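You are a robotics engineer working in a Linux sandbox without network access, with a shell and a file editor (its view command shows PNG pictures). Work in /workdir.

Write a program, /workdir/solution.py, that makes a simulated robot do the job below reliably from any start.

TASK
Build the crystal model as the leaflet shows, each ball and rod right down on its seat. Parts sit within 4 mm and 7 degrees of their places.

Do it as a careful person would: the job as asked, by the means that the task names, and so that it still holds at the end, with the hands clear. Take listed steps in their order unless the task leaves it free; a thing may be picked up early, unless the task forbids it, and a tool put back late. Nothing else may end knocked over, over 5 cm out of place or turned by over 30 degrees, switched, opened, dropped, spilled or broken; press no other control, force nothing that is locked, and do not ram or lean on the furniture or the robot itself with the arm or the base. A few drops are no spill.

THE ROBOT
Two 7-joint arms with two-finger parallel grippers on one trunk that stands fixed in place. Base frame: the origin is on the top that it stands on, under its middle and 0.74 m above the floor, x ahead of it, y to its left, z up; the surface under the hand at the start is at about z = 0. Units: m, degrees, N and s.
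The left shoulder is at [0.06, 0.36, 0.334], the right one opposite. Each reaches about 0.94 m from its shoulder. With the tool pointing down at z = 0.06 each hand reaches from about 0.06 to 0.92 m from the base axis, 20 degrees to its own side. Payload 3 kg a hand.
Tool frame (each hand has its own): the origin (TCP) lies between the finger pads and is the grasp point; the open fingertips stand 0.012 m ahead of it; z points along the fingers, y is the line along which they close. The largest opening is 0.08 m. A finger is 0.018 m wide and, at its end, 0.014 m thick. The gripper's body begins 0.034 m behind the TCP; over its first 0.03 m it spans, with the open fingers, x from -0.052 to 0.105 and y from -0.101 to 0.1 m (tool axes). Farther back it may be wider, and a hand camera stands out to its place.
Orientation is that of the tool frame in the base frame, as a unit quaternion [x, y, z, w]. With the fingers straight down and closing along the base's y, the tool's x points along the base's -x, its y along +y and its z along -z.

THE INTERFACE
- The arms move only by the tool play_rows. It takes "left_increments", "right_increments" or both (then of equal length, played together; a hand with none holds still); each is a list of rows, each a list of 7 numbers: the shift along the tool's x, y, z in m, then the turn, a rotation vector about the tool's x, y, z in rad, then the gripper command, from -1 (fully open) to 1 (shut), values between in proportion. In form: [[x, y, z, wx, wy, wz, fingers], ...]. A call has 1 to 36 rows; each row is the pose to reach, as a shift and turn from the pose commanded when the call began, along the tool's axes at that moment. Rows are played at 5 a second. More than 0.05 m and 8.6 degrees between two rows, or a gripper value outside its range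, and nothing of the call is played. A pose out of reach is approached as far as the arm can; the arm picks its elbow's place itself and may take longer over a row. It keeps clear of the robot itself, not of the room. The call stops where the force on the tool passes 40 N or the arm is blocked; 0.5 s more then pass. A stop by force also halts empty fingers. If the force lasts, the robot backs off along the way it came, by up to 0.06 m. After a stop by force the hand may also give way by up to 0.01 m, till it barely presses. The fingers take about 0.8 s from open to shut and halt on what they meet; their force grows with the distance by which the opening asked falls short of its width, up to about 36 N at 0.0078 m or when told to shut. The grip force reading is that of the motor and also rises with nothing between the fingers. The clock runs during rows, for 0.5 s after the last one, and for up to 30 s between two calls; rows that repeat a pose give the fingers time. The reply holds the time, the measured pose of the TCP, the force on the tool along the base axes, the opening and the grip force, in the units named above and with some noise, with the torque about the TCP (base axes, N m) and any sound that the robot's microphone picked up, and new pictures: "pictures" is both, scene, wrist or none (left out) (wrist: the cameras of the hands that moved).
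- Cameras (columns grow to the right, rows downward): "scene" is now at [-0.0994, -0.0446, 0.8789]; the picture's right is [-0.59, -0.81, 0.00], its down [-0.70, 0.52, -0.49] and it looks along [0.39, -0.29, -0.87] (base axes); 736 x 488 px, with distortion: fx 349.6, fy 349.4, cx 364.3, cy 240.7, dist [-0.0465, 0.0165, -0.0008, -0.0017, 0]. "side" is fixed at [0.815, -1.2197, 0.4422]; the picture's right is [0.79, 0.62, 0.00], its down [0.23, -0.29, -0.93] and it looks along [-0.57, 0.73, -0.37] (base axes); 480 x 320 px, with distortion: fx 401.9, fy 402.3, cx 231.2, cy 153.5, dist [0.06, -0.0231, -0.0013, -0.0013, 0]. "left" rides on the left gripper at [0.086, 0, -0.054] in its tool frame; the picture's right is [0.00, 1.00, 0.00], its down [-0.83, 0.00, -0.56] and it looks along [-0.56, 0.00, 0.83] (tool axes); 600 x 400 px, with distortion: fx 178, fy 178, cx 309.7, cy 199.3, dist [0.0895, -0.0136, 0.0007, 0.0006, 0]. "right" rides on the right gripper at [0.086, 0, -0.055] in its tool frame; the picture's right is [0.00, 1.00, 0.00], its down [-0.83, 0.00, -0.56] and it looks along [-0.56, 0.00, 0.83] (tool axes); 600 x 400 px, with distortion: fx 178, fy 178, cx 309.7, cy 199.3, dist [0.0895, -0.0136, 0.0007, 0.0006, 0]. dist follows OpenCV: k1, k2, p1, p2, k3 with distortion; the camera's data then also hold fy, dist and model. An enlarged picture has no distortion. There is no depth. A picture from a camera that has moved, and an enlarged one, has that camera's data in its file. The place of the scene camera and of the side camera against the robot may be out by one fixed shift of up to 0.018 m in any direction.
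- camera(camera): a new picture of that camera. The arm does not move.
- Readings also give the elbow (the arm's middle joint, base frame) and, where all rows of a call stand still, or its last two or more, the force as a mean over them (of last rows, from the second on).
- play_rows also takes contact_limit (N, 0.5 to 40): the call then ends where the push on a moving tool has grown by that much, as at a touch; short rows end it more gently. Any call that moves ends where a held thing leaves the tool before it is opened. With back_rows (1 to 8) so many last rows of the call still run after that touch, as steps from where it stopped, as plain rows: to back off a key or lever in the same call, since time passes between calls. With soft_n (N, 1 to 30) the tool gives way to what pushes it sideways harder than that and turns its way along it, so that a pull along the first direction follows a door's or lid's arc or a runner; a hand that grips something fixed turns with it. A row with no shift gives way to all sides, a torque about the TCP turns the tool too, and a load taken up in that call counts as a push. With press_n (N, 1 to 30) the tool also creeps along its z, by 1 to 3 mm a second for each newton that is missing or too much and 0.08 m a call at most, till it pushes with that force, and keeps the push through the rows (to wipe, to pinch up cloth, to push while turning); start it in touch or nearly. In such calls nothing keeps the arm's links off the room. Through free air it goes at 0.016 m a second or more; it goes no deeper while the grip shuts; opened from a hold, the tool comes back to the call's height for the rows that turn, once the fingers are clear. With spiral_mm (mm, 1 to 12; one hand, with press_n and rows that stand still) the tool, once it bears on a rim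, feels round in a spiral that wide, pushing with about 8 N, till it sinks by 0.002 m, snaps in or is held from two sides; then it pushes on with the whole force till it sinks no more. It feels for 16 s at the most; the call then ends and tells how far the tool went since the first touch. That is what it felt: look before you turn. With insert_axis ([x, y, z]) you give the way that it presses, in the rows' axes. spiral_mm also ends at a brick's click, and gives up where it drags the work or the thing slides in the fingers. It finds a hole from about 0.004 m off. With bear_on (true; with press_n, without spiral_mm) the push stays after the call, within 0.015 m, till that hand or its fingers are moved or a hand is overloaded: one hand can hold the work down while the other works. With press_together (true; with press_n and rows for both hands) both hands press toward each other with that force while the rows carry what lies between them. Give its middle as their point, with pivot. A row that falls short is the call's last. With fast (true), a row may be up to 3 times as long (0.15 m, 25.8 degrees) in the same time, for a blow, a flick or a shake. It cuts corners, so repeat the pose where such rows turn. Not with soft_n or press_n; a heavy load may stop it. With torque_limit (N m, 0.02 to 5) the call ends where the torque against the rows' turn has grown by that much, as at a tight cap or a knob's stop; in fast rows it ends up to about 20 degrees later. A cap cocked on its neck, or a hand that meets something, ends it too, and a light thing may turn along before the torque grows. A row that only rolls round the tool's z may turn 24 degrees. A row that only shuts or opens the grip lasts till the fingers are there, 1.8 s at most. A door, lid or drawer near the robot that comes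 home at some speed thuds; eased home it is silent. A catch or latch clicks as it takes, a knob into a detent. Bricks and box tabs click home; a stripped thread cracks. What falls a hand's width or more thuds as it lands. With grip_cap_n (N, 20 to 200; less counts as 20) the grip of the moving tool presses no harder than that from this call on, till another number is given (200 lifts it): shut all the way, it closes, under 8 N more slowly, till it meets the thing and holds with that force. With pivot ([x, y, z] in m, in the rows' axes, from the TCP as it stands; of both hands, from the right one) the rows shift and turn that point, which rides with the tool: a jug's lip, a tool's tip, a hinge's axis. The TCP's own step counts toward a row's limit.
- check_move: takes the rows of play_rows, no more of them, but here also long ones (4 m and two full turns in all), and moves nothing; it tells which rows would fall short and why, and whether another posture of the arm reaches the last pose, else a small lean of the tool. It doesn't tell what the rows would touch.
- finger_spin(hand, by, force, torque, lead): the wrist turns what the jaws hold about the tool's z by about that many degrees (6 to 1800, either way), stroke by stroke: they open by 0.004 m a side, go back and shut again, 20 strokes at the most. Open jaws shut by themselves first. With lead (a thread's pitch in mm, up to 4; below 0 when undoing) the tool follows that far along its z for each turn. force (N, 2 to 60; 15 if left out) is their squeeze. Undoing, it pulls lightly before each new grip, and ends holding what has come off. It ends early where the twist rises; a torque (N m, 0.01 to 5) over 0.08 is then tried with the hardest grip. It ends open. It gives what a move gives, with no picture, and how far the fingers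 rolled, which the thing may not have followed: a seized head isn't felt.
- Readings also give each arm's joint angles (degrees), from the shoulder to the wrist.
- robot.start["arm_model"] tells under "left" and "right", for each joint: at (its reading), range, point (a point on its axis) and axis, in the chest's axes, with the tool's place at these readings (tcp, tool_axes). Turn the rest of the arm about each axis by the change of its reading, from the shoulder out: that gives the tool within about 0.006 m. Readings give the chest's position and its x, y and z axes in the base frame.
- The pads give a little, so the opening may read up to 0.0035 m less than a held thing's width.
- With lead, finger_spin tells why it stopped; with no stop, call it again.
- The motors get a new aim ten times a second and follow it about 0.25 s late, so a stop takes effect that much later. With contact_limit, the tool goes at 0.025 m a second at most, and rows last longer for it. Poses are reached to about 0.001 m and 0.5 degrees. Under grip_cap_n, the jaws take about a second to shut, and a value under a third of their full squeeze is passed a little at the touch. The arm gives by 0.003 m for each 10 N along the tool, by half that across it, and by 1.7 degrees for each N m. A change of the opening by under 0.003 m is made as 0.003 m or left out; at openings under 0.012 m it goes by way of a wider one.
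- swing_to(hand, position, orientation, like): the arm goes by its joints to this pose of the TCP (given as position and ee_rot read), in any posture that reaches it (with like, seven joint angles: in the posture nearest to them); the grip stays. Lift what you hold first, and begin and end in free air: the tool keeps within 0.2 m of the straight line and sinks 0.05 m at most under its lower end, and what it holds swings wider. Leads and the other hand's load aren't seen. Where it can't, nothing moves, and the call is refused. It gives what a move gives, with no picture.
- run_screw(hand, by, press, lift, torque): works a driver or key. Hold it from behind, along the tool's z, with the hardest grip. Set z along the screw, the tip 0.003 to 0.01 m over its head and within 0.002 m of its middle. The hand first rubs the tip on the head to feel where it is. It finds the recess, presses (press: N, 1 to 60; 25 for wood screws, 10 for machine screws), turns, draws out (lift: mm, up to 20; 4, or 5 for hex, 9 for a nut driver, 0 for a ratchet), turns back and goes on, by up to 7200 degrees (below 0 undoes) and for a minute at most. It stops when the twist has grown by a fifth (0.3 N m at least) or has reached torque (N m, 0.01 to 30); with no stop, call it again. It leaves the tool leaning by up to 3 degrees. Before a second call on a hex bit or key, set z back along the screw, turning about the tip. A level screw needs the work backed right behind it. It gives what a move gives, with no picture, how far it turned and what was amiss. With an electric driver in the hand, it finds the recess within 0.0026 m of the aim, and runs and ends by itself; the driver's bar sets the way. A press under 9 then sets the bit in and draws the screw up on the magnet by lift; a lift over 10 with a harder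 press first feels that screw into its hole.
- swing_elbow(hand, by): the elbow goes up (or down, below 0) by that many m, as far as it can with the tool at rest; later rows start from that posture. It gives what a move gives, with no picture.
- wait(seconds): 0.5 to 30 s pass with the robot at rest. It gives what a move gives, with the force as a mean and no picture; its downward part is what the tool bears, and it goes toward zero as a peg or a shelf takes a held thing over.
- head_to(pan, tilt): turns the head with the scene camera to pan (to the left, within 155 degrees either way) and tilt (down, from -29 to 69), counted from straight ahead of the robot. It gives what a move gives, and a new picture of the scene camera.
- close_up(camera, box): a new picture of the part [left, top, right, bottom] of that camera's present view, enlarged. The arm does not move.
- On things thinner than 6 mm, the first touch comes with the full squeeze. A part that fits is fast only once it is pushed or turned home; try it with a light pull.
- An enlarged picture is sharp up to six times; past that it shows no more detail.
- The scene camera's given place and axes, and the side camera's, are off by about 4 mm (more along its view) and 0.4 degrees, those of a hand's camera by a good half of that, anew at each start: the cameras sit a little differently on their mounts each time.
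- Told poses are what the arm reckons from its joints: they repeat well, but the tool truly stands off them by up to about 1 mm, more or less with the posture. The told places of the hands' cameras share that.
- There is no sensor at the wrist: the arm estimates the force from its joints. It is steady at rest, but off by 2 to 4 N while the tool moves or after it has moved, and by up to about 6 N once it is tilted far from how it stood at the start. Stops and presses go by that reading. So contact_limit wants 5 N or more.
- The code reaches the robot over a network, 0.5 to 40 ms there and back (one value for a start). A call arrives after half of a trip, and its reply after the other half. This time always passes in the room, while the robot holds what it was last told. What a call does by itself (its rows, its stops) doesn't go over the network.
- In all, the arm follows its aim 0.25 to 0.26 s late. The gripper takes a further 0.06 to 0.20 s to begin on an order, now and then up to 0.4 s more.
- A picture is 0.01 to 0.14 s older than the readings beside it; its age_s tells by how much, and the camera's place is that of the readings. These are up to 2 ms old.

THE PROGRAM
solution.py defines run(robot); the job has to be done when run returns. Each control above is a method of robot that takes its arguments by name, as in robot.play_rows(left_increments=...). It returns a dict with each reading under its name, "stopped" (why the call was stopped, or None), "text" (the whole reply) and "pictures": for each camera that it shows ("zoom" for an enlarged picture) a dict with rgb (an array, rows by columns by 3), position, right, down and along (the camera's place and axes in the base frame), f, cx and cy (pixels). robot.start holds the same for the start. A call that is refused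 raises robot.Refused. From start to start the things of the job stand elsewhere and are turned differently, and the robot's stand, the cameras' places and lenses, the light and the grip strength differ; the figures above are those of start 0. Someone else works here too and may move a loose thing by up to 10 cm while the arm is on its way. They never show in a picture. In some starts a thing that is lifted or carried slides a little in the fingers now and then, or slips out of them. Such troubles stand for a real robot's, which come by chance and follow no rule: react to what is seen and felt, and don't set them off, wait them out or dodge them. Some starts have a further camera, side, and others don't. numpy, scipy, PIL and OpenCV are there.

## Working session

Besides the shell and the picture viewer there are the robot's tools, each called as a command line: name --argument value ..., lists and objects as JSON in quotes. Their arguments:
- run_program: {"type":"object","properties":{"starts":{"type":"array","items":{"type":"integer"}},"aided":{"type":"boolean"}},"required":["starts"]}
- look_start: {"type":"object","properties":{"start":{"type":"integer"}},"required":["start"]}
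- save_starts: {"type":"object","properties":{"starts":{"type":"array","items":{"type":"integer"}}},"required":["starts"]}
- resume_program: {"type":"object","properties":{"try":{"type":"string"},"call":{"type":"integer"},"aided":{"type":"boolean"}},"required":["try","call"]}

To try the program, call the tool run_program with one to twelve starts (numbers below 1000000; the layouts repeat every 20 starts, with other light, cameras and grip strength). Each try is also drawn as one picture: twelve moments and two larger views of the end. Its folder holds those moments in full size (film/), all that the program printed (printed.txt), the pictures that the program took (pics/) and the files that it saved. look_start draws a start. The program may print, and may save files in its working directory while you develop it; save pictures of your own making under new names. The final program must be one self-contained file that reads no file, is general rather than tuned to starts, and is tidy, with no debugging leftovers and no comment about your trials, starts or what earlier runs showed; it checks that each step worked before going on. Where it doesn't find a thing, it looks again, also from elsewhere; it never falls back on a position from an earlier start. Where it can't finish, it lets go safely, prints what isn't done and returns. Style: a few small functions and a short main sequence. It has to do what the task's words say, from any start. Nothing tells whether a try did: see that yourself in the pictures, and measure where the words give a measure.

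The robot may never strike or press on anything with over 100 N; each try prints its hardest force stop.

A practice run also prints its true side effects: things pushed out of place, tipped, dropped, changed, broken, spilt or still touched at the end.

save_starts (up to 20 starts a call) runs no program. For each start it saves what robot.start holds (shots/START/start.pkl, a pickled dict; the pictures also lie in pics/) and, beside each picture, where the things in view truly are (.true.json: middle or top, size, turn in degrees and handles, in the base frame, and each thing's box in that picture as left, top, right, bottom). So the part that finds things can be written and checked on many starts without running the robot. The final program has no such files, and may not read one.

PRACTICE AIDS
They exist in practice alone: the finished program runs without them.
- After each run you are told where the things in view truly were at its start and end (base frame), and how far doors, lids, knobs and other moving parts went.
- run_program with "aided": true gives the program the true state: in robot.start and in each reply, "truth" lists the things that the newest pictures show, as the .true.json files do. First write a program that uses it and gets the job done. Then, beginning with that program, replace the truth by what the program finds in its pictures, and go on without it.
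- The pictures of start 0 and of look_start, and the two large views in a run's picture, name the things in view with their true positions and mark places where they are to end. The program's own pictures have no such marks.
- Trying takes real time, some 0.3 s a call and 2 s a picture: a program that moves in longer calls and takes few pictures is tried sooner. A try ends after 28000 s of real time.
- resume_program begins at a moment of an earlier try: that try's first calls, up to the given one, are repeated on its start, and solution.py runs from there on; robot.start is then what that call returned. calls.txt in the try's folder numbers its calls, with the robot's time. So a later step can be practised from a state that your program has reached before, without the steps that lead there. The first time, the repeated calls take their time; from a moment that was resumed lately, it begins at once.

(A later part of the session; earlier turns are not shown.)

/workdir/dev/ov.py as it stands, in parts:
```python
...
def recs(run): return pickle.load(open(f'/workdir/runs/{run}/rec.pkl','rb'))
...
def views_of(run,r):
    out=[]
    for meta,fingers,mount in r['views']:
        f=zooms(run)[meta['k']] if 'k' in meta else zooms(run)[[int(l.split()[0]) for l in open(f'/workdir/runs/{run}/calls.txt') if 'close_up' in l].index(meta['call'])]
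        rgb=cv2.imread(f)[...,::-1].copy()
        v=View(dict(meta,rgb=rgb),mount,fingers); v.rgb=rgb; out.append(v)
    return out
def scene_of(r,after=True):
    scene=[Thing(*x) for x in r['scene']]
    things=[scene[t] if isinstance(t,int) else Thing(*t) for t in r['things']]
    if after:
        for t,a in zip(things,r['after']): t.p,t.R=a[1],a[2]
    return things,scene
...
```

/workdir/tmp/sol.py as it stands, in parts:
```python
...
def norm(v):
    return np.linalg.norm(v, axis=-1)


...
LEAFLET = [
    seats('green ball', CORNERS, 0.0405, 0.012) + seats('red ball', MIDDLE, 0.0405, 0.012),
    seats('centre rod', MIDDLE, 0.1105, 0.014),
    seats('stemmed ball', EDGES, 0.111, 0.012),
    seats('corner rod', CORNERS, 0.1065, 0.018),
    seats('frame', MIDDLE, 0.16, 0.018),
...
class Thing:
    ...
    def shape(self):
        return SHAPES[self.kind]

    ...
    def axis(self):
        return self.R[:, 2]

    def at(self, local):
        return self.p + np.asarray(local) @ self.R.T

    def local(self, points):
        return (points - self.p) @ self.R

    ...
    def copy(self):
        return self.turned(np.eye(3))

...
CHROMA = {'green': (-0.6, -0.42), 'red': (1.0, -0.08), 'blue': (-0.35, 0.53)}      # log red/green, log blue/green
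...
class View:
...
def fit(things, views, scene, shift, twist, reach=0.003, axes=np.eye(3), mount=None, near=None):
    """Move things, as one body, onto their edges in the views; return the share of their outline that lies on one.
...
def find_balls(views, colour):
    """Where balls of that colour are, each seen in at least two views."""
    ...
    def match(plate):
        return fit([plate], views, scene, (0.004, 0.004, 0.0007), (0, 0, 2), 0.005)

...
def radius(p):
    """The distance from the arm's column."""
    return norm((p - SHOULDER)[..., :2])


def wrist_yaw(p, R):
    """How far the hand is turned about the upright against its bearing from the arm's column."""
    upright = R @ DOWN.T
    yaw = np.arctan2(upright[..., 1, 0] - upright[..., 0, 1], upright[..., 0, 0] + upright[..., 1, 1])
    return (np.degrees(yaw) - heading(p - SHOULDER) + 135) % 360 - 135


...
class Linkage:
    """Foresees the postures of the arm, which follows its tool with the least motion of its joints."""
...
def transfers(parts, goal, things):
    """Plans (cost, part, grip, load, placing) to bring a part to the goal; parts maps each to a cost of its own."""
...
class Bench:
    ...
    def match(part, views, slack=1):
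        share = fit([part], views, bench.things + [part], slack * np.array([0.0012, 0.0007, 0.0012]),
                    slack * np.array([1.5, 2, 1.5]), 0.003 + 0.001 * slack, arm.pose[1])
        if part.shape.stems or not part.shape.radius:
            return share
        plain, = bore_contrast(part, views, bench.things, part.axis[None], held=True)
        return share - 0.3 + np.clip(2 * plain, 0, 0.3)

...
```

```bash
cd /workdir; cat tmp/t11.py | head -30; cat > tmp/t61.py <<'E'
import sys; sys.path.insert(0,'dev')
from ov import *
R=recs('022_start40'); st=pickle.load(open('shots/0/start.pkl','rb')); L=Linkage(st)
for idx in (95,111):
    things,scene=scene_of(R[idx]); print(idx,R[idx]['who'])
    base=[t for t in scene if t.kind=='base'][0]
    rods=[t for t in scene if t.kind=='corner rod' and t.p[2]<.09]
    for seat in sorted(LEAFLET[3],key=lambda s:radius(base.at(s.spot))):
        goal=Thing(seat.kind,base.at(seat.spot),base.R)
        if any(norm(t.p-goal.p)<.01 for t in scene): continue
        P=transfers({t:0 for t in rods},goal,scene); by={}
        for c,part,g,load,pl in P:
            t=round(np.degrees(np.arctan2(load.axis[0],-load.axis[2]))); by.setdefault(t,(round(c,1),round(radius(part.p),2),round(wrist_yaw(*g)),round(wrist_yaw(*pl))))
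        print(' seat r %.2f'%radius(goal.p),'rods',[round(radius(t.p),2) for t in rods],by)
E
python3 tmp/t61.py
```

```text
import sys; sys.path.insert(0,'dev')
from vis import *
SC={**pickle.load(open('tmp/sc0.pkl','rb')),**pickle.load(open('tmp/sc1.pkl','rb'))}
def bench_of(k):
    T=[Thing(*x) for x in SC[k]]; b=Bench(None)
    b.plates={t.kind:t for t in T if t.shape.box is not None}; b.loose=[t for t in T if t.shape.box is None]; return b
if __name__=='__main__':
  for k in map(int,sys.argv[1:]):
    b=bench_of(k)
    for step in LEAFLET[:4]:
        for n,seat in enumerate(sorted(step,key=lambda s:radius(b.goal(s).p))):
            g=b.goal(seat); part=min([t for t in b.loose if t.kind==seat.kind],key=lambda t:norm(t.p-g.p)); b.loose.remove(part)
            if n<2 and radius(g.p)<0.25:
                line=f'{k} {seat.kind} r={radius(g.p):.3f}'
                for rolls in ((0,),(-20,-10,0,10,20)):
                    C=[(yaw,tilt,roll) for yaw in range(-180,180,5) for tilt in range(-64,72,4) for roll in rolls]
                    dep=0.003 if seat.kind!='green ball' else 0.008
                    P=[(g.at([0,0,g.shape.hold])-dep*R[:,2],R) for R in (tool(y,t)@turn('x',r) for y,t,r in C)]
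                    w=np.array([radius(p-WRIST*R[:,2]) for p,R in P]); yr=np.array([posture(*p)[2] for p in P])
                    for wl in (0.262,0.25):
                        I=np.where((w>wl)&(yr>-98)&(yr<178))[0]
                        room=np.concatenate([np.min([clearance([(P[i][0]+l*UP,P[i][1]) for i in J],OPENING[seat.kind],b.things) for l in (0,.02,.05)],axis=0) for J in np.array_split(I,len(I)//300+1)])
                        i=I[room.argmax()]; line+=f' | {room.max()*1e3:.0f}mm n={np.sum(room>.004)} y{yr[i]:.0f} t{C[i][1]} r{C[i][2]} w{w[i]:.3f}'
                print(line,flush=True)
            b.built[seat]=g
95 spot_part
 seat r 0.14 rods [np.float64(0.16), np.float64(0.2), np.float64(0.25), np.float64(0.13)] {-42: (np.float64(2.4), np.float64(0.25), 125, 152), -36: (np.float64(4.6), np.float64(0.25), 117, 154), 66: (np.float64(7.5), np.float64(0.25), 64, 70), 60: (np.float64(8.0), np.float64(0.25), 64, 70), 72: (np.float64(8.2), np.float64(0.25), 64, 69), 48: (np.float64(8.8), np.float64(0.16), -37, -28), 42: (np.float64(8.9), np.float64(0.2), -41, -27)}
 seat r 0.25 rods [np.float64(0.16), np.float64(0.2), np.float64(0.25), np.float64(0.13)] {18: (np.float64(0.1), np.float64(0.25), 15, -1), 12: (np.float64(0.2), np.float64(0.25), -5, -1), 24: (np.float64(0.6), np.float64(0.25), 55, 58), -24: (np.float64(0.7), np.float64(0.25), 135, 119), -18: (np.float64(0.7), np.float64(0.25), 135, 129), -30: (np.float64(0.8), np.float64(0.25), 125, 109), -36: (np.float64(0.9), np.float64(0.25), 125, 109), -42: (np.float64(1.0), np.float64(0.25), 125, 109), -48: (np.float64(1.1), np.float64(0.25), 125, 109), -54: (np.float64(1.3), np.float64(0.2), 129, 119), -12: (np.float64(1.3), np.float64(0.25), 155, 149), -60: (np.float64(1.5), np.float64(0.2), 129, 119), 6: (np.float64(2.0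), np.float64(0.25), -5, -1), -66: (np.float64(2.2), np.float64(0.16), 133, 129), 54: (np.float64(6.6), np.float64(0.13), -45, -1), 48: (np.float64(8.4), np.float64(0.13), -45, -11), -72: (np.float64(11.3), np.float64(0.16), 124, 130), 42: (np.float64(12.8), np.float64(0.13), -25, -11)}
 seat r 0.27 rods [np.float64(0.16), np.float64(0.2), np.float64(0.25), np.float64(0.13)] {18: (np.float64(0.1), np.float64(0.25), 35, 34), 12: (np.float64(0.2), np.float64(0.25), 5, 24), 24: (np.float64(0.6), np.float64(0.25), 55, 53), -18: (np.float64(0.7), np.float64(0.25), 135, 114), -24: (np.float64(0.7), np.float64(0.25), 135, 114), -30: (np.float64(0.8), np.float64(0.25), 125, 104), -36: (np.float64(0.9), np.float64(0.25), 125, 94), -12: (np.float64(1.1), np.float64(0.25), 145, 124), 6: (np.float64(1.4), np.float64(0.25), 5, 4), -42: (np.float64(1.4), np.float64(0.2), 128, 84), -48: (np.float64(1.5), np.float64(0.2), 129, 154), -54: (np.float64(1.6), np.float64(0.2), 129, 154), -60: (np.float64(1.8), np.float64(0.2), 129, 154), -6: (np.float64(2.6), np.float64(0.25), 155, 124), -66: (np.float64(2.7), np.float64(0.16), 133, 154), 54: (np.float64(6.7), np.float64(0.13), -45, 33), 48: (np.float64(8.5), np.float64(0.13), -45, 33), -72: (np.float64(12.1), np.float64(0.16), 124, -78), 42: (np.float64(12.9), np.float64(0.13), -25, 33)}
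 seat r 0.34 rods [np.float64(0.16), np.float64(0.2), np.float64(0.25), np.float64(0.13)] {18: (np.float64(0.1), np.float64(0.25), 35, 37), 12: (np.float64(0.2), np.float64(0.25), 5, 27), 24: (np.float64(0.6), np.float64(0.25), 45, 47), -18: (np.float64(0.7), np.float64(0.25), 135, 107), -24: (np.float64(0.7), np.float64(0.25), 135, 107), -30: (np.float64(0.8), np.float64(0.25), 125, 107), -36: (np.float64(0.9), np.float64(0.25), 125, 107), -42: (np.float64(1.0), np.float64(0.2), 128, 107), -48: (np.float64(1.2), np.float64(0.2), 129, 107), -12: (np.float64(1.2), np.float64(0.25), 145, 57), 6: (np.float64(1.3), np.float64(0.25), 5, 27), -54: (np.float64(1.3), np.float64(0.2), 129, 107), -60: (np.float64(1.5), np.float64(0.2), 129, 107), -66: (np.float64(2.1), np.float64(0.16), 133, 107), -6: (np.float64(2.3), np.float64(0.25), 155, 47), 54: (np.float64(6.7), np.float64(0.13), -45, 27), 48: (np.float64(8.5), np.float64(0.13), -45, 27), -72: (np.float64(11.3), np.float64(0.16), 124, 118), 42: (np.float64(12.8), np.float64(0.13), -25, 27)}
111 spot_part
 seat r 0.14 rods [np.float64(0.16), np.float64(0.2), np.float64(0.13)] {-42: (np.float64(2.5), np.float64(0.2), 137, 152), -36: (np.float64(4.6), np.float64(0.2), 129, 154), 66: (np.float64(7.4), np.float64(0.2), 65, 69), 60: (np.float64(8.0), np.float64(0.2), 55, 70), 72: (np.float64(8.1), np.float64(0.2), 65, 69), 48: (np.float64(8.7), np.float64(0.16), -37, -28), 42: (np.float64(8.9), np.float64(0.2), 36, -27)}
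 seat r 0.27 rods [np.float64(0.16), np.float64(0.2), np.float64(0.13)] {-36: (np.float64(1.0), np.float64(0.2), 137, 94), -30: (np.float64(1.1), np.float64(0.2), 147, 104), 24: (np.float64(1.2), np.float64(0.2), 26, 34), -42: (np.float64(1.5), np.float64(0.2), 137, 154), -48: (np.float64(1.5), np.float64(0.2), 127, 154), -24: (np.float64(1.6), np.float64(0.2), 156, 114), -54: (np.float64(1.6), np.float64(0.2), 127, 154), -60: (np.float64(1.9), np.float64(0.16), 143, 154), -66: (np.float64(2.7), np.float64(0.16), 133, 154), -18: (np.float64(3.4), np.float64(0.2), 176, 114), 18: (np.float64(4.3), np.float64(0.2), 6, 33), 54: (np.float64(6.6), np.float64(0.13), -45, 33), 48: (np.float64(8.5), np.float64(0.13), -45, 33), -72: (np.float64(12.0), np.float64(0.16), 124, 174), 42: (np.float64(12.9), np.float64(0.13), -25, 33)}
 seat r 0.34 rods [np.float64(0.16), np.float64(0.2), np.float64(0.13)] {-36: (np.float64(1.0), np.float64(0.2), 137, 107), -30: (np.float64(1.1), np.float64(0.2), 147, 107), -42: (np.float64(1.1), np.float64(0.2), 137, 107), -48: (np.float64(1.2), np.float64(0.2), 127, 107), 24: (np.float64(1.2), np.float64(0.2), 26, 27), -54: (np.float64(1.3), np.float64(0.2), 127, 107), -24: (np.float64(1.6), np.float64(0.2), 156, 107), -60: (np.float64(1.7), np.float64(0.16), 143, 107), -66: (np.float64(2.1), np.float64(0.16), 133, 107), -18: (np.float64(3.4), np.float64(0.2), 176, 107), 18: (np.float64(4.3), np.float64(0.2), 6, 27), 54: (np.float64(6.6), np.float64(0.13), -45, 27), 48: (np.float64(8.5), np.float64(0.13), -45, 27), -72: (np.float64(11.3), np.float64(0.16), 124, 118), 42: (np.float64(12.8), np.float64(0.13), -25, 27)}
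```

```bash
cd /workdir; grep -n "TOOK corner\|PUT corner\|check\|swing_to" runs/022_start40/log.txt | sed -n '1,200p' | cut -c1-330 | awk -F: '$1>240 && $1<640'
```

```text
264:[ 320  392.4] TOOK corner rod cpu 3.6 posture [ 0.25 61.96  0.17 27.75 -0.    1.15  0.  ] load (-35.2 0.0 22.8) tilt 66 roll -0
266:[ 323  392.4]   check right hand would fall short: row 15, 16, 17 (row 15: the arm would meet the robot's body; short by 0.004 m and 0.0 degrees; no clear posture reaches the last pose from here; it does with the tool turned by [-3.0, 11.0, -10.0] degrees about the base axes)
294:[ 355  418.8] PUT corner rod 11 cpu 1.7 posture [  0.26 -58.82   0.21  -1.81  -0.     1.17   0.  ]
301:[ 363  434.2] TOOK corner rod cpu 2.4 posture [ 0.2  53.02  0.17 26.44 -0.01  1.15  0.  ] load (-36.2 0.0 22.5) tilt 66 roll -0
303:[ 366  434.2]   check right hand would fall short: row 13, 14, 15 (row 13: the arm would meet the robot's body; short by 0.005 m and 0.0 degrees; no clear posture reaches the last pose from here; it does with the tool turned by [-4.0, 11.0, -10.0] degrees about the base axes)
404:[ 498  579.6]   swing_to 0  (460.0 -530.5 379.4)  F [-1.8, -0.4, 0.0] gap 0.0238 q [-38 -11  17 121  -4  87 -21] elb [ 0.09 -0.35  0.66]  
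408:[ 508  591.1]   swing_to 0  (459.5 -529.8 379.8)  F [-0.9, 0.9, 0.2] gap 0.0238 q [  6 -11 -24 121 -10  88 -15] elb [ 0.08 -0.39  0.66]  
422:[ 527  636.1] TOOK corner rod cpu 1.9 posture [ 0.16 39.76  0.17 50.53  0.    1.15  0.  ] load (-35.8 0.0 22.7) tilt 66 roll 0
426:[ 533  636.1]   check right hand would fall short: row 11, 12, 13 (row 11: the arm would meet the robot's body; short by 0.006 m and 0.0 degrees; no clear posture reaches the last pose from here; it does with the tool turned by [-4.0, 11.0, -10.0] degrees about the base axes)
461:[ 576  677.8] PUT corner rod 12 cpu 18.7 posture [  0.27 -12.73   0.21  42.98   0.     1.18   0.  ]
463:[ 578  685.4]   swing_to 0  (459.9 -529.5 380.6)  F [-0.3, 0.9, 0.6] gap 0.0238 q [-38 -11  16 121  -4  87 -21] elb [ 0.09 -0.35  0.66]  
470:[ 586  696.0] TOOK corner rod cpu 2.3 posture [  0.13  13.89   0.17 -34.05  -0.     0.84  -0.  ] load (-28.8 0.0 33.3) tilt 48 roll -0
489:[ 610  713.8] PUT corner rod 13 cpu 1.1 posture [  0.15 -33.44   0.21 -26.31   0.     0.84   0.  ]
495:[ 616  725.5] TOOK corner rod cpu 1.1 posture [  0.43 -64.09   0.09  79.67  -0.2    0.95  -0.  ] load (9.5 0.0 44.8) tilt -24 roll -0
512:[ 637  740.8] PUT corner rod 14 cpu 1.0 posture [  0.34 -38.72   0.21  88.97  -0.01  -0.42   0.  ]
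```

```bash
cd /workdir; grep -n "" runs/022_start48/log.txt | sed -n '/TOOK frame/,/PUT frame/p' | cut -c1-250 | grep -v "  play" | head -50; grep -n "" runs/022_start48/log.txt | sed -n '20,34p' | cut -c1-250
```

```text
373:[ 468  522.4] TOOK frame cpu 1.2 posture [  0.56 -54.78   0.08 140.65  -0.01  -0.    -0.  ] load (0.3 70.0 5.2) tilt 0 roll -0
374:[ 472  522.4] #143 spot_load frame share 0.94 d (0.3 2.1 -0.0) rot [-0.  -0.2  0. ] tilt 0.4 
375:[ 472  522.4] TROUBLE in carry : the frame cannot be brought to a seat as it is held
377:[ 478  524.3] #144 spot_load frame share 0.96 d (0.3 -0.3 0.0) rot [ 0.1  0.  -0.1] tilt 0.4 
378:[ 478  524.3] TROUBLE in carry : the frame cannot be brought to a seat as it is held
380:[ 484  526.2] #145 spot_load frame share 0.96 d (-0.4 -0.2 0.2) rot [ 0.  -0.   0.1] tilt 0.5 
381:[ 484  526.2] TROUBLE in carry : the frame cannot be brought to a seat as it is held
390:[ 502  554.8]   swing_to 0  (460.0 -529.8 379.6)  F [-1.2, -1.6, -1.4] gap 0.0242 q [ -6 -10 -13 121  -8  88 -17] elb [ 0.08 -0.38  0.66]  
394:[ 514  563.5] #146 STOCK cpu 3.8 mount (3.4 -0.9 -2.2 -5.3 -7.1 -1.1) missing {} built 14 []
396:[ 520  574.7] #147 spot_part frame share 0.95 d (0.7 0.3 1.1) rot [-0.1  0.1 -0.1] tilt 0.2 
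401:[ 524  580.5] TOOK frame cpu 0.8 posture [  0.54 -50.81   0.08  -7.39  -0.     0.26   0.  ] load (0.1 -70.0 10.3) tilt 15 roll 0
402:[ 528  580.5] #148 spot_load frame share 0.96 d (0.1 1.0 -0.3) rot [-0.1  0.1 -0.1] tilt 0.1 
404:[ 534  586.2] #149 spot_load frame share 0.94 d (-0.3 0.7 0.3) rot [ 0.1  0.1 -0.1] tilt 0.3 
405:[ 536  586.2] #150 spot_seat base share 0.64 d (-0.3 0.8 0.7) rot [ 0.   0.  -0.2] tilt 0.0 
407:[ 541  588.8] #151 spot_load frame share 0.94 d (0.2 0.3 -0.0) rot [ 0.  -0.1 -0. ] tilt 0.2 
408:[ 543  588.8] #152 spot_seat base share 0.62 d (-0.2 0.1 0.6) rot [ 0.  0. -0.] tilt 0.0 
411:[ 549  593.2] #153 spot_load frame share 0.92 d (-0.2 -0.2 -0.2) rot [ 0.2  0.1 -0. ] tilt 0.2 
412:[ 549  593.2]   short 0.9
415:[ 555  596.2] #154 put frame share 0.85 d (0.6 -0.8 0.3) rot [-0.1  0.  -0.1] tilt 0.1 
416:[ 555  596.2] PUT frame 15 cpu 1.2 posture [  0.3  -18.61   0.23  16.42   0.     0.26   0.  ]
20:[  43   71.1]   play 13  (425.5 -726.9 366.1) err (-0.4 -1.0 -0.3) F [0.9, -0.7, 1.1] gap 0.058 q [-25   5 -14 106 -14  88 -37] elb [ 0.15 -0.42  0.64]  
21:[  47   74.2]   play 13  (365.6 -520.6 385.0) err (-1.1 0.3 0.3) F [1.3, 0.3, -0.5] gap 0.058 q [-20 -30  -4 138  -8  85 -22] elb [-0.02 -0.34  0.65]  
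22:[  51   77.5]   play 13  (426.0 -316.0 365.9) err (0.1 -0.1 -0.5) F [-1.8, -0.2, 0.3] gap 0.058 q [ -8 -18  13 130   5  91   2] elb [ 0.04 -0.34  0.66]  
23:[  55   80.7]   play 13  (367.1 -111.3 384.2) err (0.4 -0.4 -0.5) F [2.0, 0.1, -1.4] gap 0.058 q [  2 -24  29 131  18  85  24] elb [-0.01 -0.32  0.65]  
24:[  57   80.7] #5 STOCK cpu 9.6 mount (3.4 -0.9 -2.2 -5.3 -7.1 -1.1) missing {} built 0 []
25:[  59   99.0]   play 28  (385.2 -714.8 79.6) err (2.9 1.2 -1.0) F [-0.1, -1.3, 0.9] gap 0.0499 q [-44  24  -8 126  23  52  21] elb [ 0.2  -0.51  0.59]  
26:[  60   99.0] #6 spot_part green ball share 0.81 d (1.2 -1.5 0.1) rot [ 0.   0.  -0.1] tilt 0.0 
27:[  61  100.1]   play 3  (384.1 -717.0 55.2) err (0.7 0.5 -0.5) F [0.3, 1.2, 0.3] gap 0.0499 q [-44  27  -8 125  24  50  20] elb [ 0.21 -0.52  0.58]  
28:[  62  101.8]   play 6 10 (382.9 -717.3 30.5) err (-0.5 0.2 -0.2) F [-0.6, 0.1, 0.4] gap 0.0499 q [-44  30  -7 124  25  48  18] elb [ 0.22 -0.53  0.56]  
29:[  63  103.1]   play 2  (382.7 -717.5 30.5) err (-0.2 -0.2 0.0) F [-0.6, 0.6, -0.2] gap 0.0366 q [-45  30  -7 124  26  48  18] elb [ 0.22 -0.53  0.56]  
30:[  64  104.8]   play 6  (382.8 -717.6 81.1) err (0.1 -0.1 0.6) tip (0.1 -0.1 0.6) F [-0.4, 0.0, -0.5] gap 0.0366 q [-44  24  -8 126  23  53  21] elb [ 0.2  -0.51  0.59]  
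31:[  64  104.8] TOOK green ball cpu 2.4 posture [  0.48 -47.93   0.08 -42.32   0.     0.42   0.  ] load (0.1 0.0 7.8) tilt 24 roll 0
32:[  65  104.8] #7 spot_load green ball share 0.90 d (0.7 0.4 -0.6) rot [0.5 1.2 0.3] tilt 1.3 
33:[  67  109.6]   play 20  (270.7 -453.1 98.4) err (1.0 0.1 -0.4) tip (0.9 0.1 -0.4) F [0.9, -0.2, 0.0] gap 0.0366 q [-27 -10   2 171   4  42   1] elb [ 0.09 -0.37  0.66]  
34:[  68  109.6] #8 spot_load green ball share 0.94 d (0.2 1.2 0.0) rot [-0.2 -1.1 -0.1] tilt 0.9 
```

```bash
cd /workdir; grep "STOCK" runs/022_start40/log.txt | cut -c1-260; cat > tmp/t62.py <<'E'
import sys; sys.path.insert(0,'dev')
from ov import *
for run in sys.argv[1:]:
    R=recs(run); 
    for i,r in enumerate(R):
        if r['who']!='stock': continue
        scene=[Thing(*x) for x in r['scene']]
        if sum(t.p[2]>.17 for t in scene)<5: continue
        V=views_of(run,r); base=[t for t in scene if t.kind=='base'][0]
        balls=[b for c in CHROMA for b in find_balls(V,c)]
        seated=[Thing(s.kind,base.at(s.spot),base.R) for st in LEAFLET for s in st]
        S=[t for t in scene if t.shape.box is not None]+seated; out=[]
        for t in seated:
            d=min(norm(b.p-t.p) for b in balls) if t.shape.radius else 1
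            out.append(f'{t.kind[:2]}:{min(d*1e3,99):.0f}/{fit([t.copy()] if 0 else [t],V,S,.001,.5):.2f}')
        print(run,i,len(V),*out,flush=True)
E
python3 tmp/t62.py 022_start{40..51}
```

```text
[  31   36.8] #2 STOCK cpu 15.5 mount (-2.0 0.6 -3.8 4.9 -2.7 2.1) missing {} built 0 []
[ 512  595.9] #173 STOCK cpu 8.9 mount (-2.0 0.6 -3.8 4.9 -2.7 2.1) missing {} built 11 ['corner rod (209.2 -770.5 22.0) tilt 81 head 23 ']
[ 819  938.2] #274 STOCK cpu 4.5 mount (-2.0 0.6 -3.8 4.9 -2.7 2.1) missing {} built 19 []
[ 844  991.5] #275 STOCK cpu 3.2 mount (-2.0 0.6 -3.8 4.9 -2.7 2.1) missing {} built 20 []
022_start40 274 10 gr:3/0.64 gr:3/0.67 gr:1/0.88 gr:99/0.78 re:98/0.48 ce:67/0.84 st:98/0.66 st:97/0.66 st:91/0.66 st:8/0.25 co:99/0.76 co:99/0.74 co:99/0.75 co:99/0.78 fr:99/0.92 gr:2/0.80 gr:1/0.92 gr:93/0.62 gr:1/0.96 re:2/0.67
022_start40 275 10 gr:99/0.69 gr:99/0.73 gr:3/0.85 gr:99/0.70 re:99/0.45 ce:67/0.96 st:99/0.59 st:1/0.70 st:91/0.66 st:8/0.31 co:99/0.80 co:99/0.80 co:99/0.69 co:99/0.81 fr:99/0.93 gr:2/0.87 gr:2/0.79 gr:92/0.53 gr:2/0.79 re:2/0.72
022_start41 182 10 gr:2/0.59 gr:99/0.61 gr:1/0.69 gr:99/0.45 re:99/0.53 ce:70/0.60 st:98/0.55 st:0/0.49 st:98/0.58 st:99/0.63 co:99/0.59 co:99/0.55 co:99/0.68 co:99/0.53 fr:99/0.92 gr:1/0.79 gr:1/0.79 gr:1/0.63 gr:1/0.65 re:2/0.66
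022_start42 181 10 gr:99/0.84 gr:98/0.84 gr:98/0.84 gr:99/0.78 re:72/0.87 ce:2/0.81 st:70/0.89 st:2/0.89 st:3/0.81 st:69/0.80 co:99/0.62 co:99/0.73 co:99/0.82 co:99/0.77 fr:99/0.95 gr:2/0.89 gr:1/0.89 gr:1/0.95 gr:2/0.93 re:68/0.56
022_start43 203 10 gr:98/0.74 gr:3/0.84 gr:2/0.89 gr:99/0.86 re:99/0.50 ce:70/0.95 st:99/0.62 st:2/0.69 st:98/0.75 st:2/0.77 co:99/0.94 co:99/0.73 co:99/0.76 co:99/0.77 fr:99/0.94 gr:2/0.90 gr:2/0.94 gr:97/0.56 gr:98/0.92 re:2/0.76
022_start44 191 10 gr:2/0.76 gr:3/0.81 gr:2/0.92 gr:99/0.83 re:99/0.53 ce:70/0.98 st:98/0.57 st:2/0.81 st:98/0.68 st:2/0.81 co:99/0.88 co:99/0.76 co:99/0.77 co:99/0.85 fr:99/0.95 gr:2/0.86 gr:1/0.94 gr:98/0.60 gr:98/0.95 re:3/0.64
022_start45 181 10 gr:99/0.53 gr:99/0.58 gr:2/0.81 gr:99/0.73 re:99/0.56 ce:70/0.76 st:99/0.67 st:0/0.57 st:98/0.69 st:98/0.53 co:99/0.74 co:99/0.65 co:99/0.80 co:99/0.70 fr:99/0.94 gr:2/0.80 gr:2/0.89 gr:99/0.70 gr:2/0.75 re:2/0.63
022_start46 183 10 gr:3/0.77 gr:99/0.72 gr:2/0.79 gr:99/0.70 re:99/0.73 ce:69/0.67 st:98/0.58 st:1/0.59 st:98/0.77 st:2/0.75 co:99/0.73 co:99/0.86 co:99/0.79 co:99/0.80 fr:99/0.94 gr:2/0.92 gr:2/0.93 gr:2/0.59 gr:2/0.84 re:2/0.59
022_start47 187 10 gr:99/0.88 gr:99/0.72 gr:99/0.79 gr:99/0.76 re:72/0.73 ce:2/0.76 st:70/0.79 st:2/0.78 st:70/0.58 st:70/0.76 co:99/0.61 co:99/0.72 co:99/0.67 co:99/0.79 fr:99/0.95 gr:2/0.75 gr:3/0.78 gr:2/0.72 gr:2/0.76 re:68/0.59
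022_start48 195 10 gr:99/0.54 gr:3/0.69 gr:99/0.62 gr:99/0.55 re:71/0.48 ce:2/0.65 st:0/0.54 st:70/0.71 st:70/0.65 st:70/0.69 co:99/0.58 co:99/0.67 co:99/0.57 co:99/0.62 fr:99/0.88 gr:2/0.65 gr:1/0.71 gr:1/0.68 gr:2/0.64 re:2/0.70
022_start49 194 10 gr:99/0.77 gr:99/0.73 gr:2/0.91 gr:99/0.83 re:99/0.66 ce:70/0.82 st:99/0.63 st:1/0.65 st:98/0.67 st:98/0.84 co:99/0.83 co:99/0.78 co:99/0.78 co:99/0.85 fr:99/0.95 gr:2/0.94 gr:2/0.95 gr:1/0.75 gr:2/0.93 re:2/0.71
022_start50 203 10 gr:3/0.87 gr:99/0.69 gr:99/0.70 gr:99/0.78 re:72/0.74 ce:2/0.90 st:70/0.79 st:69/0.69 st:1/0.64 st:71/0.59 co:99/0.76 co:99/0.73 co:99/0.78 co:99/0.82 fr:99/0.93 gr:2/0.73 gr:2/0.86 gr:2/0.84 gr:2/0.91 re:68/0.55
022_start51 194 10 gr:99/0.83 gr:1/0.73 gr:99/0.69 gr:99/0.70 re:72/0.56 ce:2/0.83 st:69/0.57 st:70/0.70 st:71/0.66 st:1/0.67 co:99/0.81 co:99/0.71 co:99/0.60 co:99/0.78 fr:99/0.89 gr:2/0.77 gr:1/0.71 gr:1/0.84 gr:2/0.86 re:68/0.48
```

```bash
cd /workdir; python3 dev/ov.py 022_start40 3 640 275:2,3,4,5,6,7 -g 1.2; grep -n "stemmed" runs/022_start40/log.txt | grep "put\|PUT\|short" | cut -c1-200; cat runs/022_start40/printed.txt; ls runs/022_start40
```

```text
179:[ 220  272.3] #64 put stemmed ball share 0.98 d (0.5 1.1 0.3) rot [ 0.2 -0.2 -0. ] tilt 0.2 
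180:[ 220  272.3] PUT stemmed ball 7 cpu 0.8 posture [  0.19 -50.32   0.17 120.78  -0.01  -0.86  -0.  ]
205:[ 251  312.0] #74 put stemmed ball share 0.80 d (0.3 0.6 -1.0) rot [-0.3  0.  -0.1] tilt 0.3 
206:[ 251  312.0] PUT stemmed ball 8 cpu 0.9 posture [  0.2  -20.29   0.17  56.71   0.31   0.41   0.  ]
232:[ 283  349.1] #84 put stemmed ball share 0.96 d (0.4 -0.1 -1.2) rot [-0.5 -0.7 -0. ] tilt 0.9 
233:[ 283  349.1] PUT stemmed ball 9 cpu 1.0 posture [  0.29 -46.4    0.17  16.2    0.     0.21   0.  ]
256:[ 312  378.6] #94 put stemmed ball share 0.97 d (0.3 0.5 -1.8) rot [ 0.7 -0.7 -0.1] tilt 1.0 
257:[ 312  378.6] PUT stemmed ball 10 cpu 1.1 posture [  0.3  -26.66   0.17  66.73   0.01   0.2   -0.  ]
Trying again: the corner rod did not go onto its seat.
Trying again: the corner rod has swung in the fingers.
Trying again: the corner rod cannot be brought to a seat as it is held.
Trying again: the corner rod had to be laid down on the way.
Trying again: no stemmed ball was found that can be brought to its seat.
The model is built.
calls.txt
film
film.png
log.txt
pics
printed.txt
rec.pkl
solution.py
```

View /workdir/tmp/a.png

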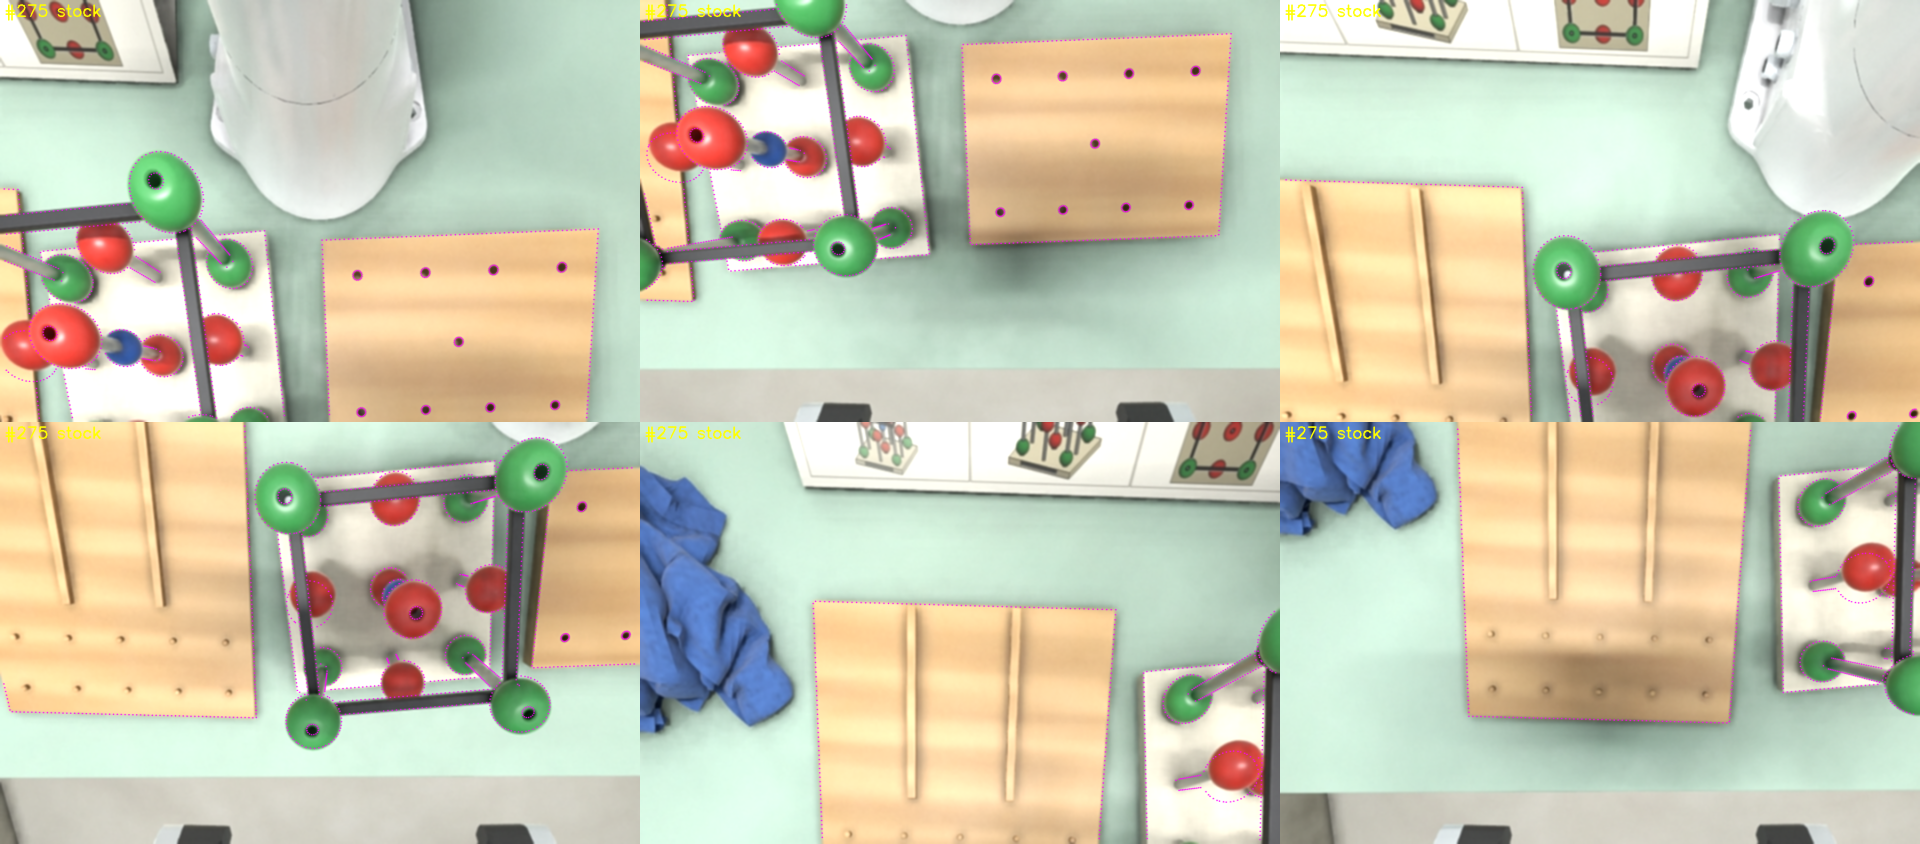

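```bash
cd /workdir; cat > tmp/t63.py <<'E'
import sys; sys.path.insert(0,'dev')
from ov import *
run=sys.argv[1]; R=recs(run); last=None
for i,r in enumerate(R):
    if r['who'] not in ('spot_seat','stock','put'): continue
    things,scene=scene_of(r); st=[t for t in scene if t.kind=='stemmed ball' and norm(t.p-[s for s in scene if s.kind=='base'][0].p)<.14]
    if not st or r['n']==last: continue
    last=r['n']; V=views_of(run,r); out=[]
    base=[t for t in scene if t.kind=='base'][0]
    for t in st:
        b=Thing('red',t.p.copy()); S=[x for x in scene if x is not t]+[b]
        s=fit([b],V,S,(.005,.005,.0002),0,.008)
        out.append(f'{base.local(t.p)[:2].round(2)} d {((b.p-t.p)*1e3).round(0)[:2]} {s:.2f}' if s>.5 else '-')
    print(i,r['n'],r['who'],*out,sep=' | ')
E
python3 tmp/t63.py 022_start40 | cut -c1-220 | awk 'NR>8'
```

```text
91 | 304 | spot_seat | [-0.07 -0.  ] d [-0.  0.] 0.73 | [-0.    0.07] d [ 0. -0.] 0.79 | [-0.   -0.07] d [-0. -0.] 0.52
94 | 312 | put | - | - | - | [0.07 0.  ] d [0. 0.] 0.89
98 | 330 | spot_seat | [-0.07 -0.  ] d [-0.  0.] 0.64 | [-0.    0.07] d [ 0. -1.] 0.60 | [-0.   -0.07] d [-0. -0.] 1.00 | -
101 | 335 | spot_seat | [-0.07 -0.  ] d [0. 0.] 0.75 | [-0.    0.07] d [ 0. -1.] 0.74 | [ 0.   -0.07] d [-0. -0.] 1.00 | -
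104 | 342 | spot_seat | [-0.07 -0.  ] d [-0.  0.] 0.64 | [-0.    0.07] d [ 0. -1.] 0.69 | [ 0.   -0.07] d [-0. -1.] 1.00 | -
107 | 347 | spot_seat | [-0.07 -0.  ] d [0. 1.] 0.75 | [-0.    0.07] d [ 0. -1.] 0.78 | [ 0.   -0.07] d [-0. -0.] 1.00 | [0.07 0.  ] d [-0. -0.] 0.52
110 | 355 | put | [-0.07 -0.  ] d [ 0. -0.] 0.91 | - | - | -
116 | 375 | spot_seat | [-0.07 -0.  ] d [-1. -1.] 0.54 | [-0.    0.07] d [-1. -0.] 0.76 | [ 0.   -0.07] d [-0.  1.] 0.58 | [0.07 0.  ] d [-0. -1.] 0.72
121 | 383 | spot_seat | [-0.07 -0.  ] d [-2. -1.] 0.60 | [-0.    0.07] d [-0. -0.] 0.78 | [ 0.   -0.07] d [-1. -1.] 0.60 | [0.07 0.  ] d [-0. -1.] 0.81
126 | 393 | spot_seat | [-0.07 -0.  ] d [-2. -1.] 0.54 | [-0.    0.07] d [-0. -0.] 0.78 | [ 0.   -0.07] d [-1. -2.] 0.58 | [0.07 0.  ] d [-0. -1.] 0.78
131 | 401 | spot_seat | [-0.07 -0.  ] d [-1. -1.] 0.56 | [-0.    0.07] d [-0. -0.] 0.77 | [ 0.   -0.07] d [-1. -1.] 0.73 | [0.07 0.  ] d [-0. -1.] 0.80
136 | 411 | spot_seat | [-0.07 -0.  ] d [-1. -1.] 0.52 | [-0.    0.07] d [-0. -0.] 0.78 | [ 0.   -0.07] d [-1. -2.] 0.59 | [0.07 0.  ] d [-0. -1.] 0.81
141 | 419 | spot_seat | [-0.07 -0.  ] d [-2. -1.] 0.58 | [-0.    0.07] d [-0. -0.] 0.84 | [ 0.   -0.07] d [-1. -2.] 0.75 | [0.07 0.  ] d [-0. -1.] 0.81
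146 | 429 | spot_seat | [-0.07 -0.  ] d [-1. -1.] 0.51 | [-0.    0.07] d [-1. -0.] 0.78 | [ 0.   -0.07] d [-1. -2.] 0.56 | [0.07 0.  ] d [-0. -1.] 0.78
151 | 437 | spot_seat | [-0.07 -0.  ] d [-2. -1.] 0.56 | [-0.    0.07] d [-1. -1.] 0.74 | [ 0.   -0.07] d [-1. -1.] 0.67 | [0.07 0.  ] d [-0. -1.] 0.80
156 | 448 | spot_seat | [-0.07 -0.  ] d [-1. -1.] 0.51 | [-0.    0.07] d [0. 0.] 0.76 | [ 0.   -0.07] d [-1. -2.] 0.54 | [0.07 0.  ] d [-1. -1.] 0.73
161 | 456 | spot_seat | [-0.07 -0.  ] d [-2. -1.] 0.51 | [-0.    0.07] d [0. 0.] 0.68 | [ 0.   -0.07] d [-1. -0.] 0.50 | [0.07 0.  ] d [-1. -1.] 0.78
173 | 512 | stock | [-0.07  0.  ] d [ 0. -0.] 0.61 | [0.07 0.  ] d [-1. -1.] 0.53 | [-0.   -0.07] d [-7.  2.] 0.53 | [-0.    0.07] d [ 0. -0.] 0.73
182 | 542 | spot_seat | [-0.07  0.  ] d [-2. -1.] 0.52 | [0.07 0.  ] d [-0. -1.] 0.78 | [ 0.   -0.07] d [-8.  2.] 0.66 | [0.   0.07] d [-1. -0.] 0.76
187 | 550 | spot_seat | [-0.07  0.  ] d [-2. -1.] 0.60 | [0.07 0.  ] d [-0. -1.] 0.79 | [-0.   -0.07] d [-8.  0.] 0.69 | [0.   0.07] d [-1. -0.] 0.74
192 | 560 | spot_seat | - | [ 0.07 -0.  ] d [-0. -1.] 0.81 | [-0.   -0.07] d [-9. -0.] 0.64 | [-0.    0.07] d [-1. -0.] 0.79
197 | 568 | spot_seat | [-0.07  0.  ] d [-2. -1.] 0.62 | [ 0.07 -0.  ] d [-0. -1.] 0.82 | [-0.   -0.07] d [-8. -0.] 0.66 | [-0.    0.07] d [-1. -0.] 0.74
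200 | 576 | put | - | [ 0.07 -0.  ] d [ 0. -0.] 1.00 | - | [-0.    0.07] d [-0.  0.] 1.00
206 | 597 | spot_seat | - | - | - | [-0.    0.07] d [ 1. -1.] 0.84
209 | 602 | spot_seat | - | - | - | [-0.    0.07] d [ 1. -1.] 0.88
212 | 610 | put | - | - | - | -
215 | 624 | spot_seat | [-0.07  0.  ] d [-0.  0.] 0.58 | [ 0.07 -0.  ] d [-0.  1.] 0.62 | [-0.   -0.07] d [-8.  3.] 0.61 | [-0.    0.07] d [1. 1.] 0.56
218 | 629 | spot_seat | [-0.07  0.  ] d [-0.  0.] 0.75 | [ 0.07 -0.  ] d [1. 2.] 0.64 | [-0.   -0.07] d [-8.  3.] 0.62 | [-0.    0.07] d [1. 1.] 0.60
221 | 637 | put | - | [ 0.07 -0.  ] d [-0.  0.] 0.87 | - | -
225 | 659 | spot_seat | [-0.07  0.  ] d [-0. -0.] 0.82 | [ 0.07 -0.  ] d [ 1. -1.] 0.60 | [-0.   -0.07] d [-8.  1.] 0.58 | [-0.    0.07] d [ 0. -1.] 0.86
227 | 666 | spot_seat | [-0.07  0.  ] d [-0. -1.] 0.91 | [ 0.07 -0.  ] d [ 0. -2.] 0.59 | [-0.   -0.07] d [-8.  0.] 0.60 | [-0.    0.07] d [ 0. -1.] 0.87
229 | 678 | put | [-0.07  0.  ] d [-0. -1.] 1.00 | [ 0.07 -0.  ] d [ 1. -2.] 1.00 | [-0.   -0.07] d [-8.  2.] 0.92 | [-0.    0.07] d [1. 0.] 0.56
235 | 693 | spot_seat | [-0.07  0.  ] d [ 0. -0.] 1.00 | - | - | -
237 | 697 | spot_seat | - | - | - | -
241 | 705 | put | - | - | - | [0.   0.07] d [ 1. -0.] 1.00
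245 | 718 | spot_seat | [-0.07 -0.  ] d [-0. -0.] 0.60 | [ 0.07 -0.  ] d [ 0. -1.] 0.86 | - | [0.   0.07] d [0. 0.] 0.82
247 | 722 | spot_seat | [-0.07  0.  ] d [-0. -0.] 0.57 | - | - | [0.   0.07] d [-0.  0.] 0.74
249 | 728 | put | - | [0.07 0.  ] d [ 0. -0.] 0.69 | [ 0.   -0.07] d [-8.  3.] 0.79 | -
253 | 741 | spot_seat | [-0.07  0.  ] d [1. 0.] 0.61 | [0.07 0.  ] d [-1.  0.] 0.96 | [ 0.   -0.07] d [-7.  2.] 0.91 | [0.   0.07] d [-0.  0.] 0.65
255 | 745 | spot_seat | [-0.07  0.  ] d [-0.  0.] 0.54 | [0.07 0.  ] d [-0.  0.] 0.92 | [ 0.   -0.07] d [-7.  2.] 0.81 | -
257 | 751 | put | - | - | [ 0.   -0.07] d [-7.  2.] 0.91 | -
261 | 764 | spot_seat | [-0.07  0.  ] d [ 0. -1.] 0.63 | [0.07 0.  ] d [ 0. -1.] 0.70 | - | [-0.    0.07] d [ 1. -1.] 0.69
263 | 768 | spot_seat | [-0.07  0.  ] d [1. 1.] 0.59 | [0.07 0.  ] d [ 0. -1.] 0.79 | - | [-0.    0.07] d [ 0. -1.] 0.66
265 | 774 | put | - | [0.07 0.  ] d [ 0. -0.] 0.57 | - | -
269 | 787 | spot_seat | [-0.07  0.  ] d [-1. -0.] 0.72 | [0.07 0.  ] d [ 1. -0.] 0.63 | [ 0.   -0.07] d [-8.  1.] 0.54 | [-0.    0.07] d [0. 1.] 0.69
271 | 791 | spot_seat | - | [0.07 0.  ] d [-0.  0.] 0.59 | [ 0.   -0.07] d [-9.  2.] 0.53 | -
273 | 797 | put | - | - | - | -
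274 | 819 | stock | [ 0.07 -0.  ] d [ 1. -1.] 0.67 | [-0.07  0.  ] d [-0.  0.] 0.62 | - | [-0.01 -0.07] d [-0.  0.] 0.64
275 | 844 | stock | [0.07 0.  ] d [ 1. -1.] 0.58 | [-0.07  0.  ] d [-1. -0.] 0.61 | [-0.   -0.07] d [-8.  3.] 0.54 | [0.   0.07] d [ 0. -1.] 0.57
```

```bash
cd /workdir; cat > tmp/t64.py <<'E'
import re,glob
n=0
for f in sorted(glob.glob('runs/0[012]*_start*/log.txt')):
    L=open(f).read().split('\n'); n+=1; tg=None; lift=None
    for i,l in enumerate(L):
        m=re.match(r'\[\s*(\d+)\s+(\S+)\]\s+play (\d+) (\S*) ?\((\S+) (\S+) (\S+)\).* gap (\S+)',l)
        if m:
            gap=float(m[8]); P=tuple(round(float(m[k])) for k in (5,6,7))
            if m[3]=='2' and 'tip' not in l: tg=float(m[2]); p0=P
            prev=(float(m[2]),P,m[3]) if 0 else None
        if 'slipped out' in l and 'TROUBLE' in l:
            pl=[x for x in L[:i] if '  play' in x][-2:]
            g=[re.match(r'\[\s*(\d+)\s+(\S+)\]\s+play (\d+) (\S*) ?\((\S+) (\S+) (\S+)\)',x) for x in pl]
            nxt=next((x for x in L[i:] if 'STOCK' in x),'')
            print(f[5:-8],l.split(':')[-1][:22],l.split('in ')[1][:6],'between %.1f and %.1f s after grip'%(float(g[0][2])-tg,float(g[1][2])-tg),p0,'->',tuple(round(float(g[1][k])) for k in (5,6,7)),nxt[nxt.find('missing'):][:130])
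print(n)
E
python3 tmp/t64.py
```

```text
014_start6  the green ball slippe take : between 0.0 and 1.2 s after grip (370, -878, 33) -> (369, -878, 73) ]
014_start6  the stemmed ball slip take : between 0.0 and 1.7 s after grip (384, -139, 118) -> (385, -139, 158) ]
016_start6  the green ball slippe carry  between 2.0 and 3.9 s after grip (370, -878, 32) -> (411, -798, 101) missing {} built 3 ['green ball (375.6 -784.1 27.1) tilt 80 head 73 true-est (0.4 0.1 -0.1) tilt 80']
017_start11  the green ball slippe carry  between 1.9 and 3.0 s after grip (463, -885, 31) -> (463, -886, 158) missing {} built 18 []
017_start11  the green ball slippe carry  between 1.9 and 3.3 s after grip (463, -936, 32) -> (463, -936, 176) missing {'green ball': 3} built 17 []
017_start9  the stemmed ball slip carry  between 1.8 and 7.1 s after grip (370, -350, 105) -> (305, -567, 175) missing {} built 8 []
018_start0  the green ball slippe take : between 0.0 and 1.7 s after grip (310, -717, 33) -> (310, -716, 82) missing {} built 3 []
020_start25  the corner rod slippe carry  between 1.9 and 8.1 s after grip (265, -139, 117) -> (460, -528, 380) missing {'corner rod': 1} built 11 []
020_start28  the stemmed ball slip take : between 0.0 and 1.3 s after grip (406, -368, 118) -> (406, -368, 160) missing {} built 7 []
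020_start28  the corner rod slippe take : between 0.0 and 2.0 s after grip (286, -310, 117) -> (285, -310, 167) missing {} built 12 []
020_start33  the corner rod slippe carry  between 1.7 and 3.7 s after grip (278, -143, 118) -> (371, -215, 230) missing {'corner rod': 1} built 10 []
020_start37  the corner rod slippe carry  between 1.9 and 4.4 s after grip (257, -193, 116) -> (358, -254, 236) missing {'corner rod': 1} built 11 []
020_start38  the green ball slippe take : between 0.0 and 1.3 s after grip (431, -704, 33) -> (430, -704, 78) missing {} built 3 []
022_start43  the corner rod slippe carry  between 1.9 and 6.3 s after grip (282, -138, 118) -> (343, -320, 317) missing {} built 11 ['corner rod (389.5 -395.3 5.6) tilt 90 head 133 ']
022_start43  the green ball slippe take : between 0.0 and 1.5 s after grip (442, -662, 34) -> (441, -662, 78) missing {} built 18 []
022_start50  the red ball slipped  carry  between 1.9 and 4.5 s after grip (448, -825, 32) -> (431, -757, 232) missing {} built 17 []
022_start50  the green ball slippe carry  between 1.9 and 5.9 s after grip (448, -931, 32) -> (432, -730, 178) missing {} built 19 []
022_start50  the green ball slippe carry  between 1.7 and 3.4 s after grip (434, -750, 32) -> (435, -750, 212) missing {} built 19 []
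022_start51  the corner rod slippe take : between 0.0 and 1.7 s after grip (312, -189, 119) -> (312, -189, 168) missing {} built 10 []
022_start51  the corner rod slippe take : between 0.0 and 1.7 s after grip (315, -369, 117) -> (315, -369, 168) missing {} built 13 []
58
```

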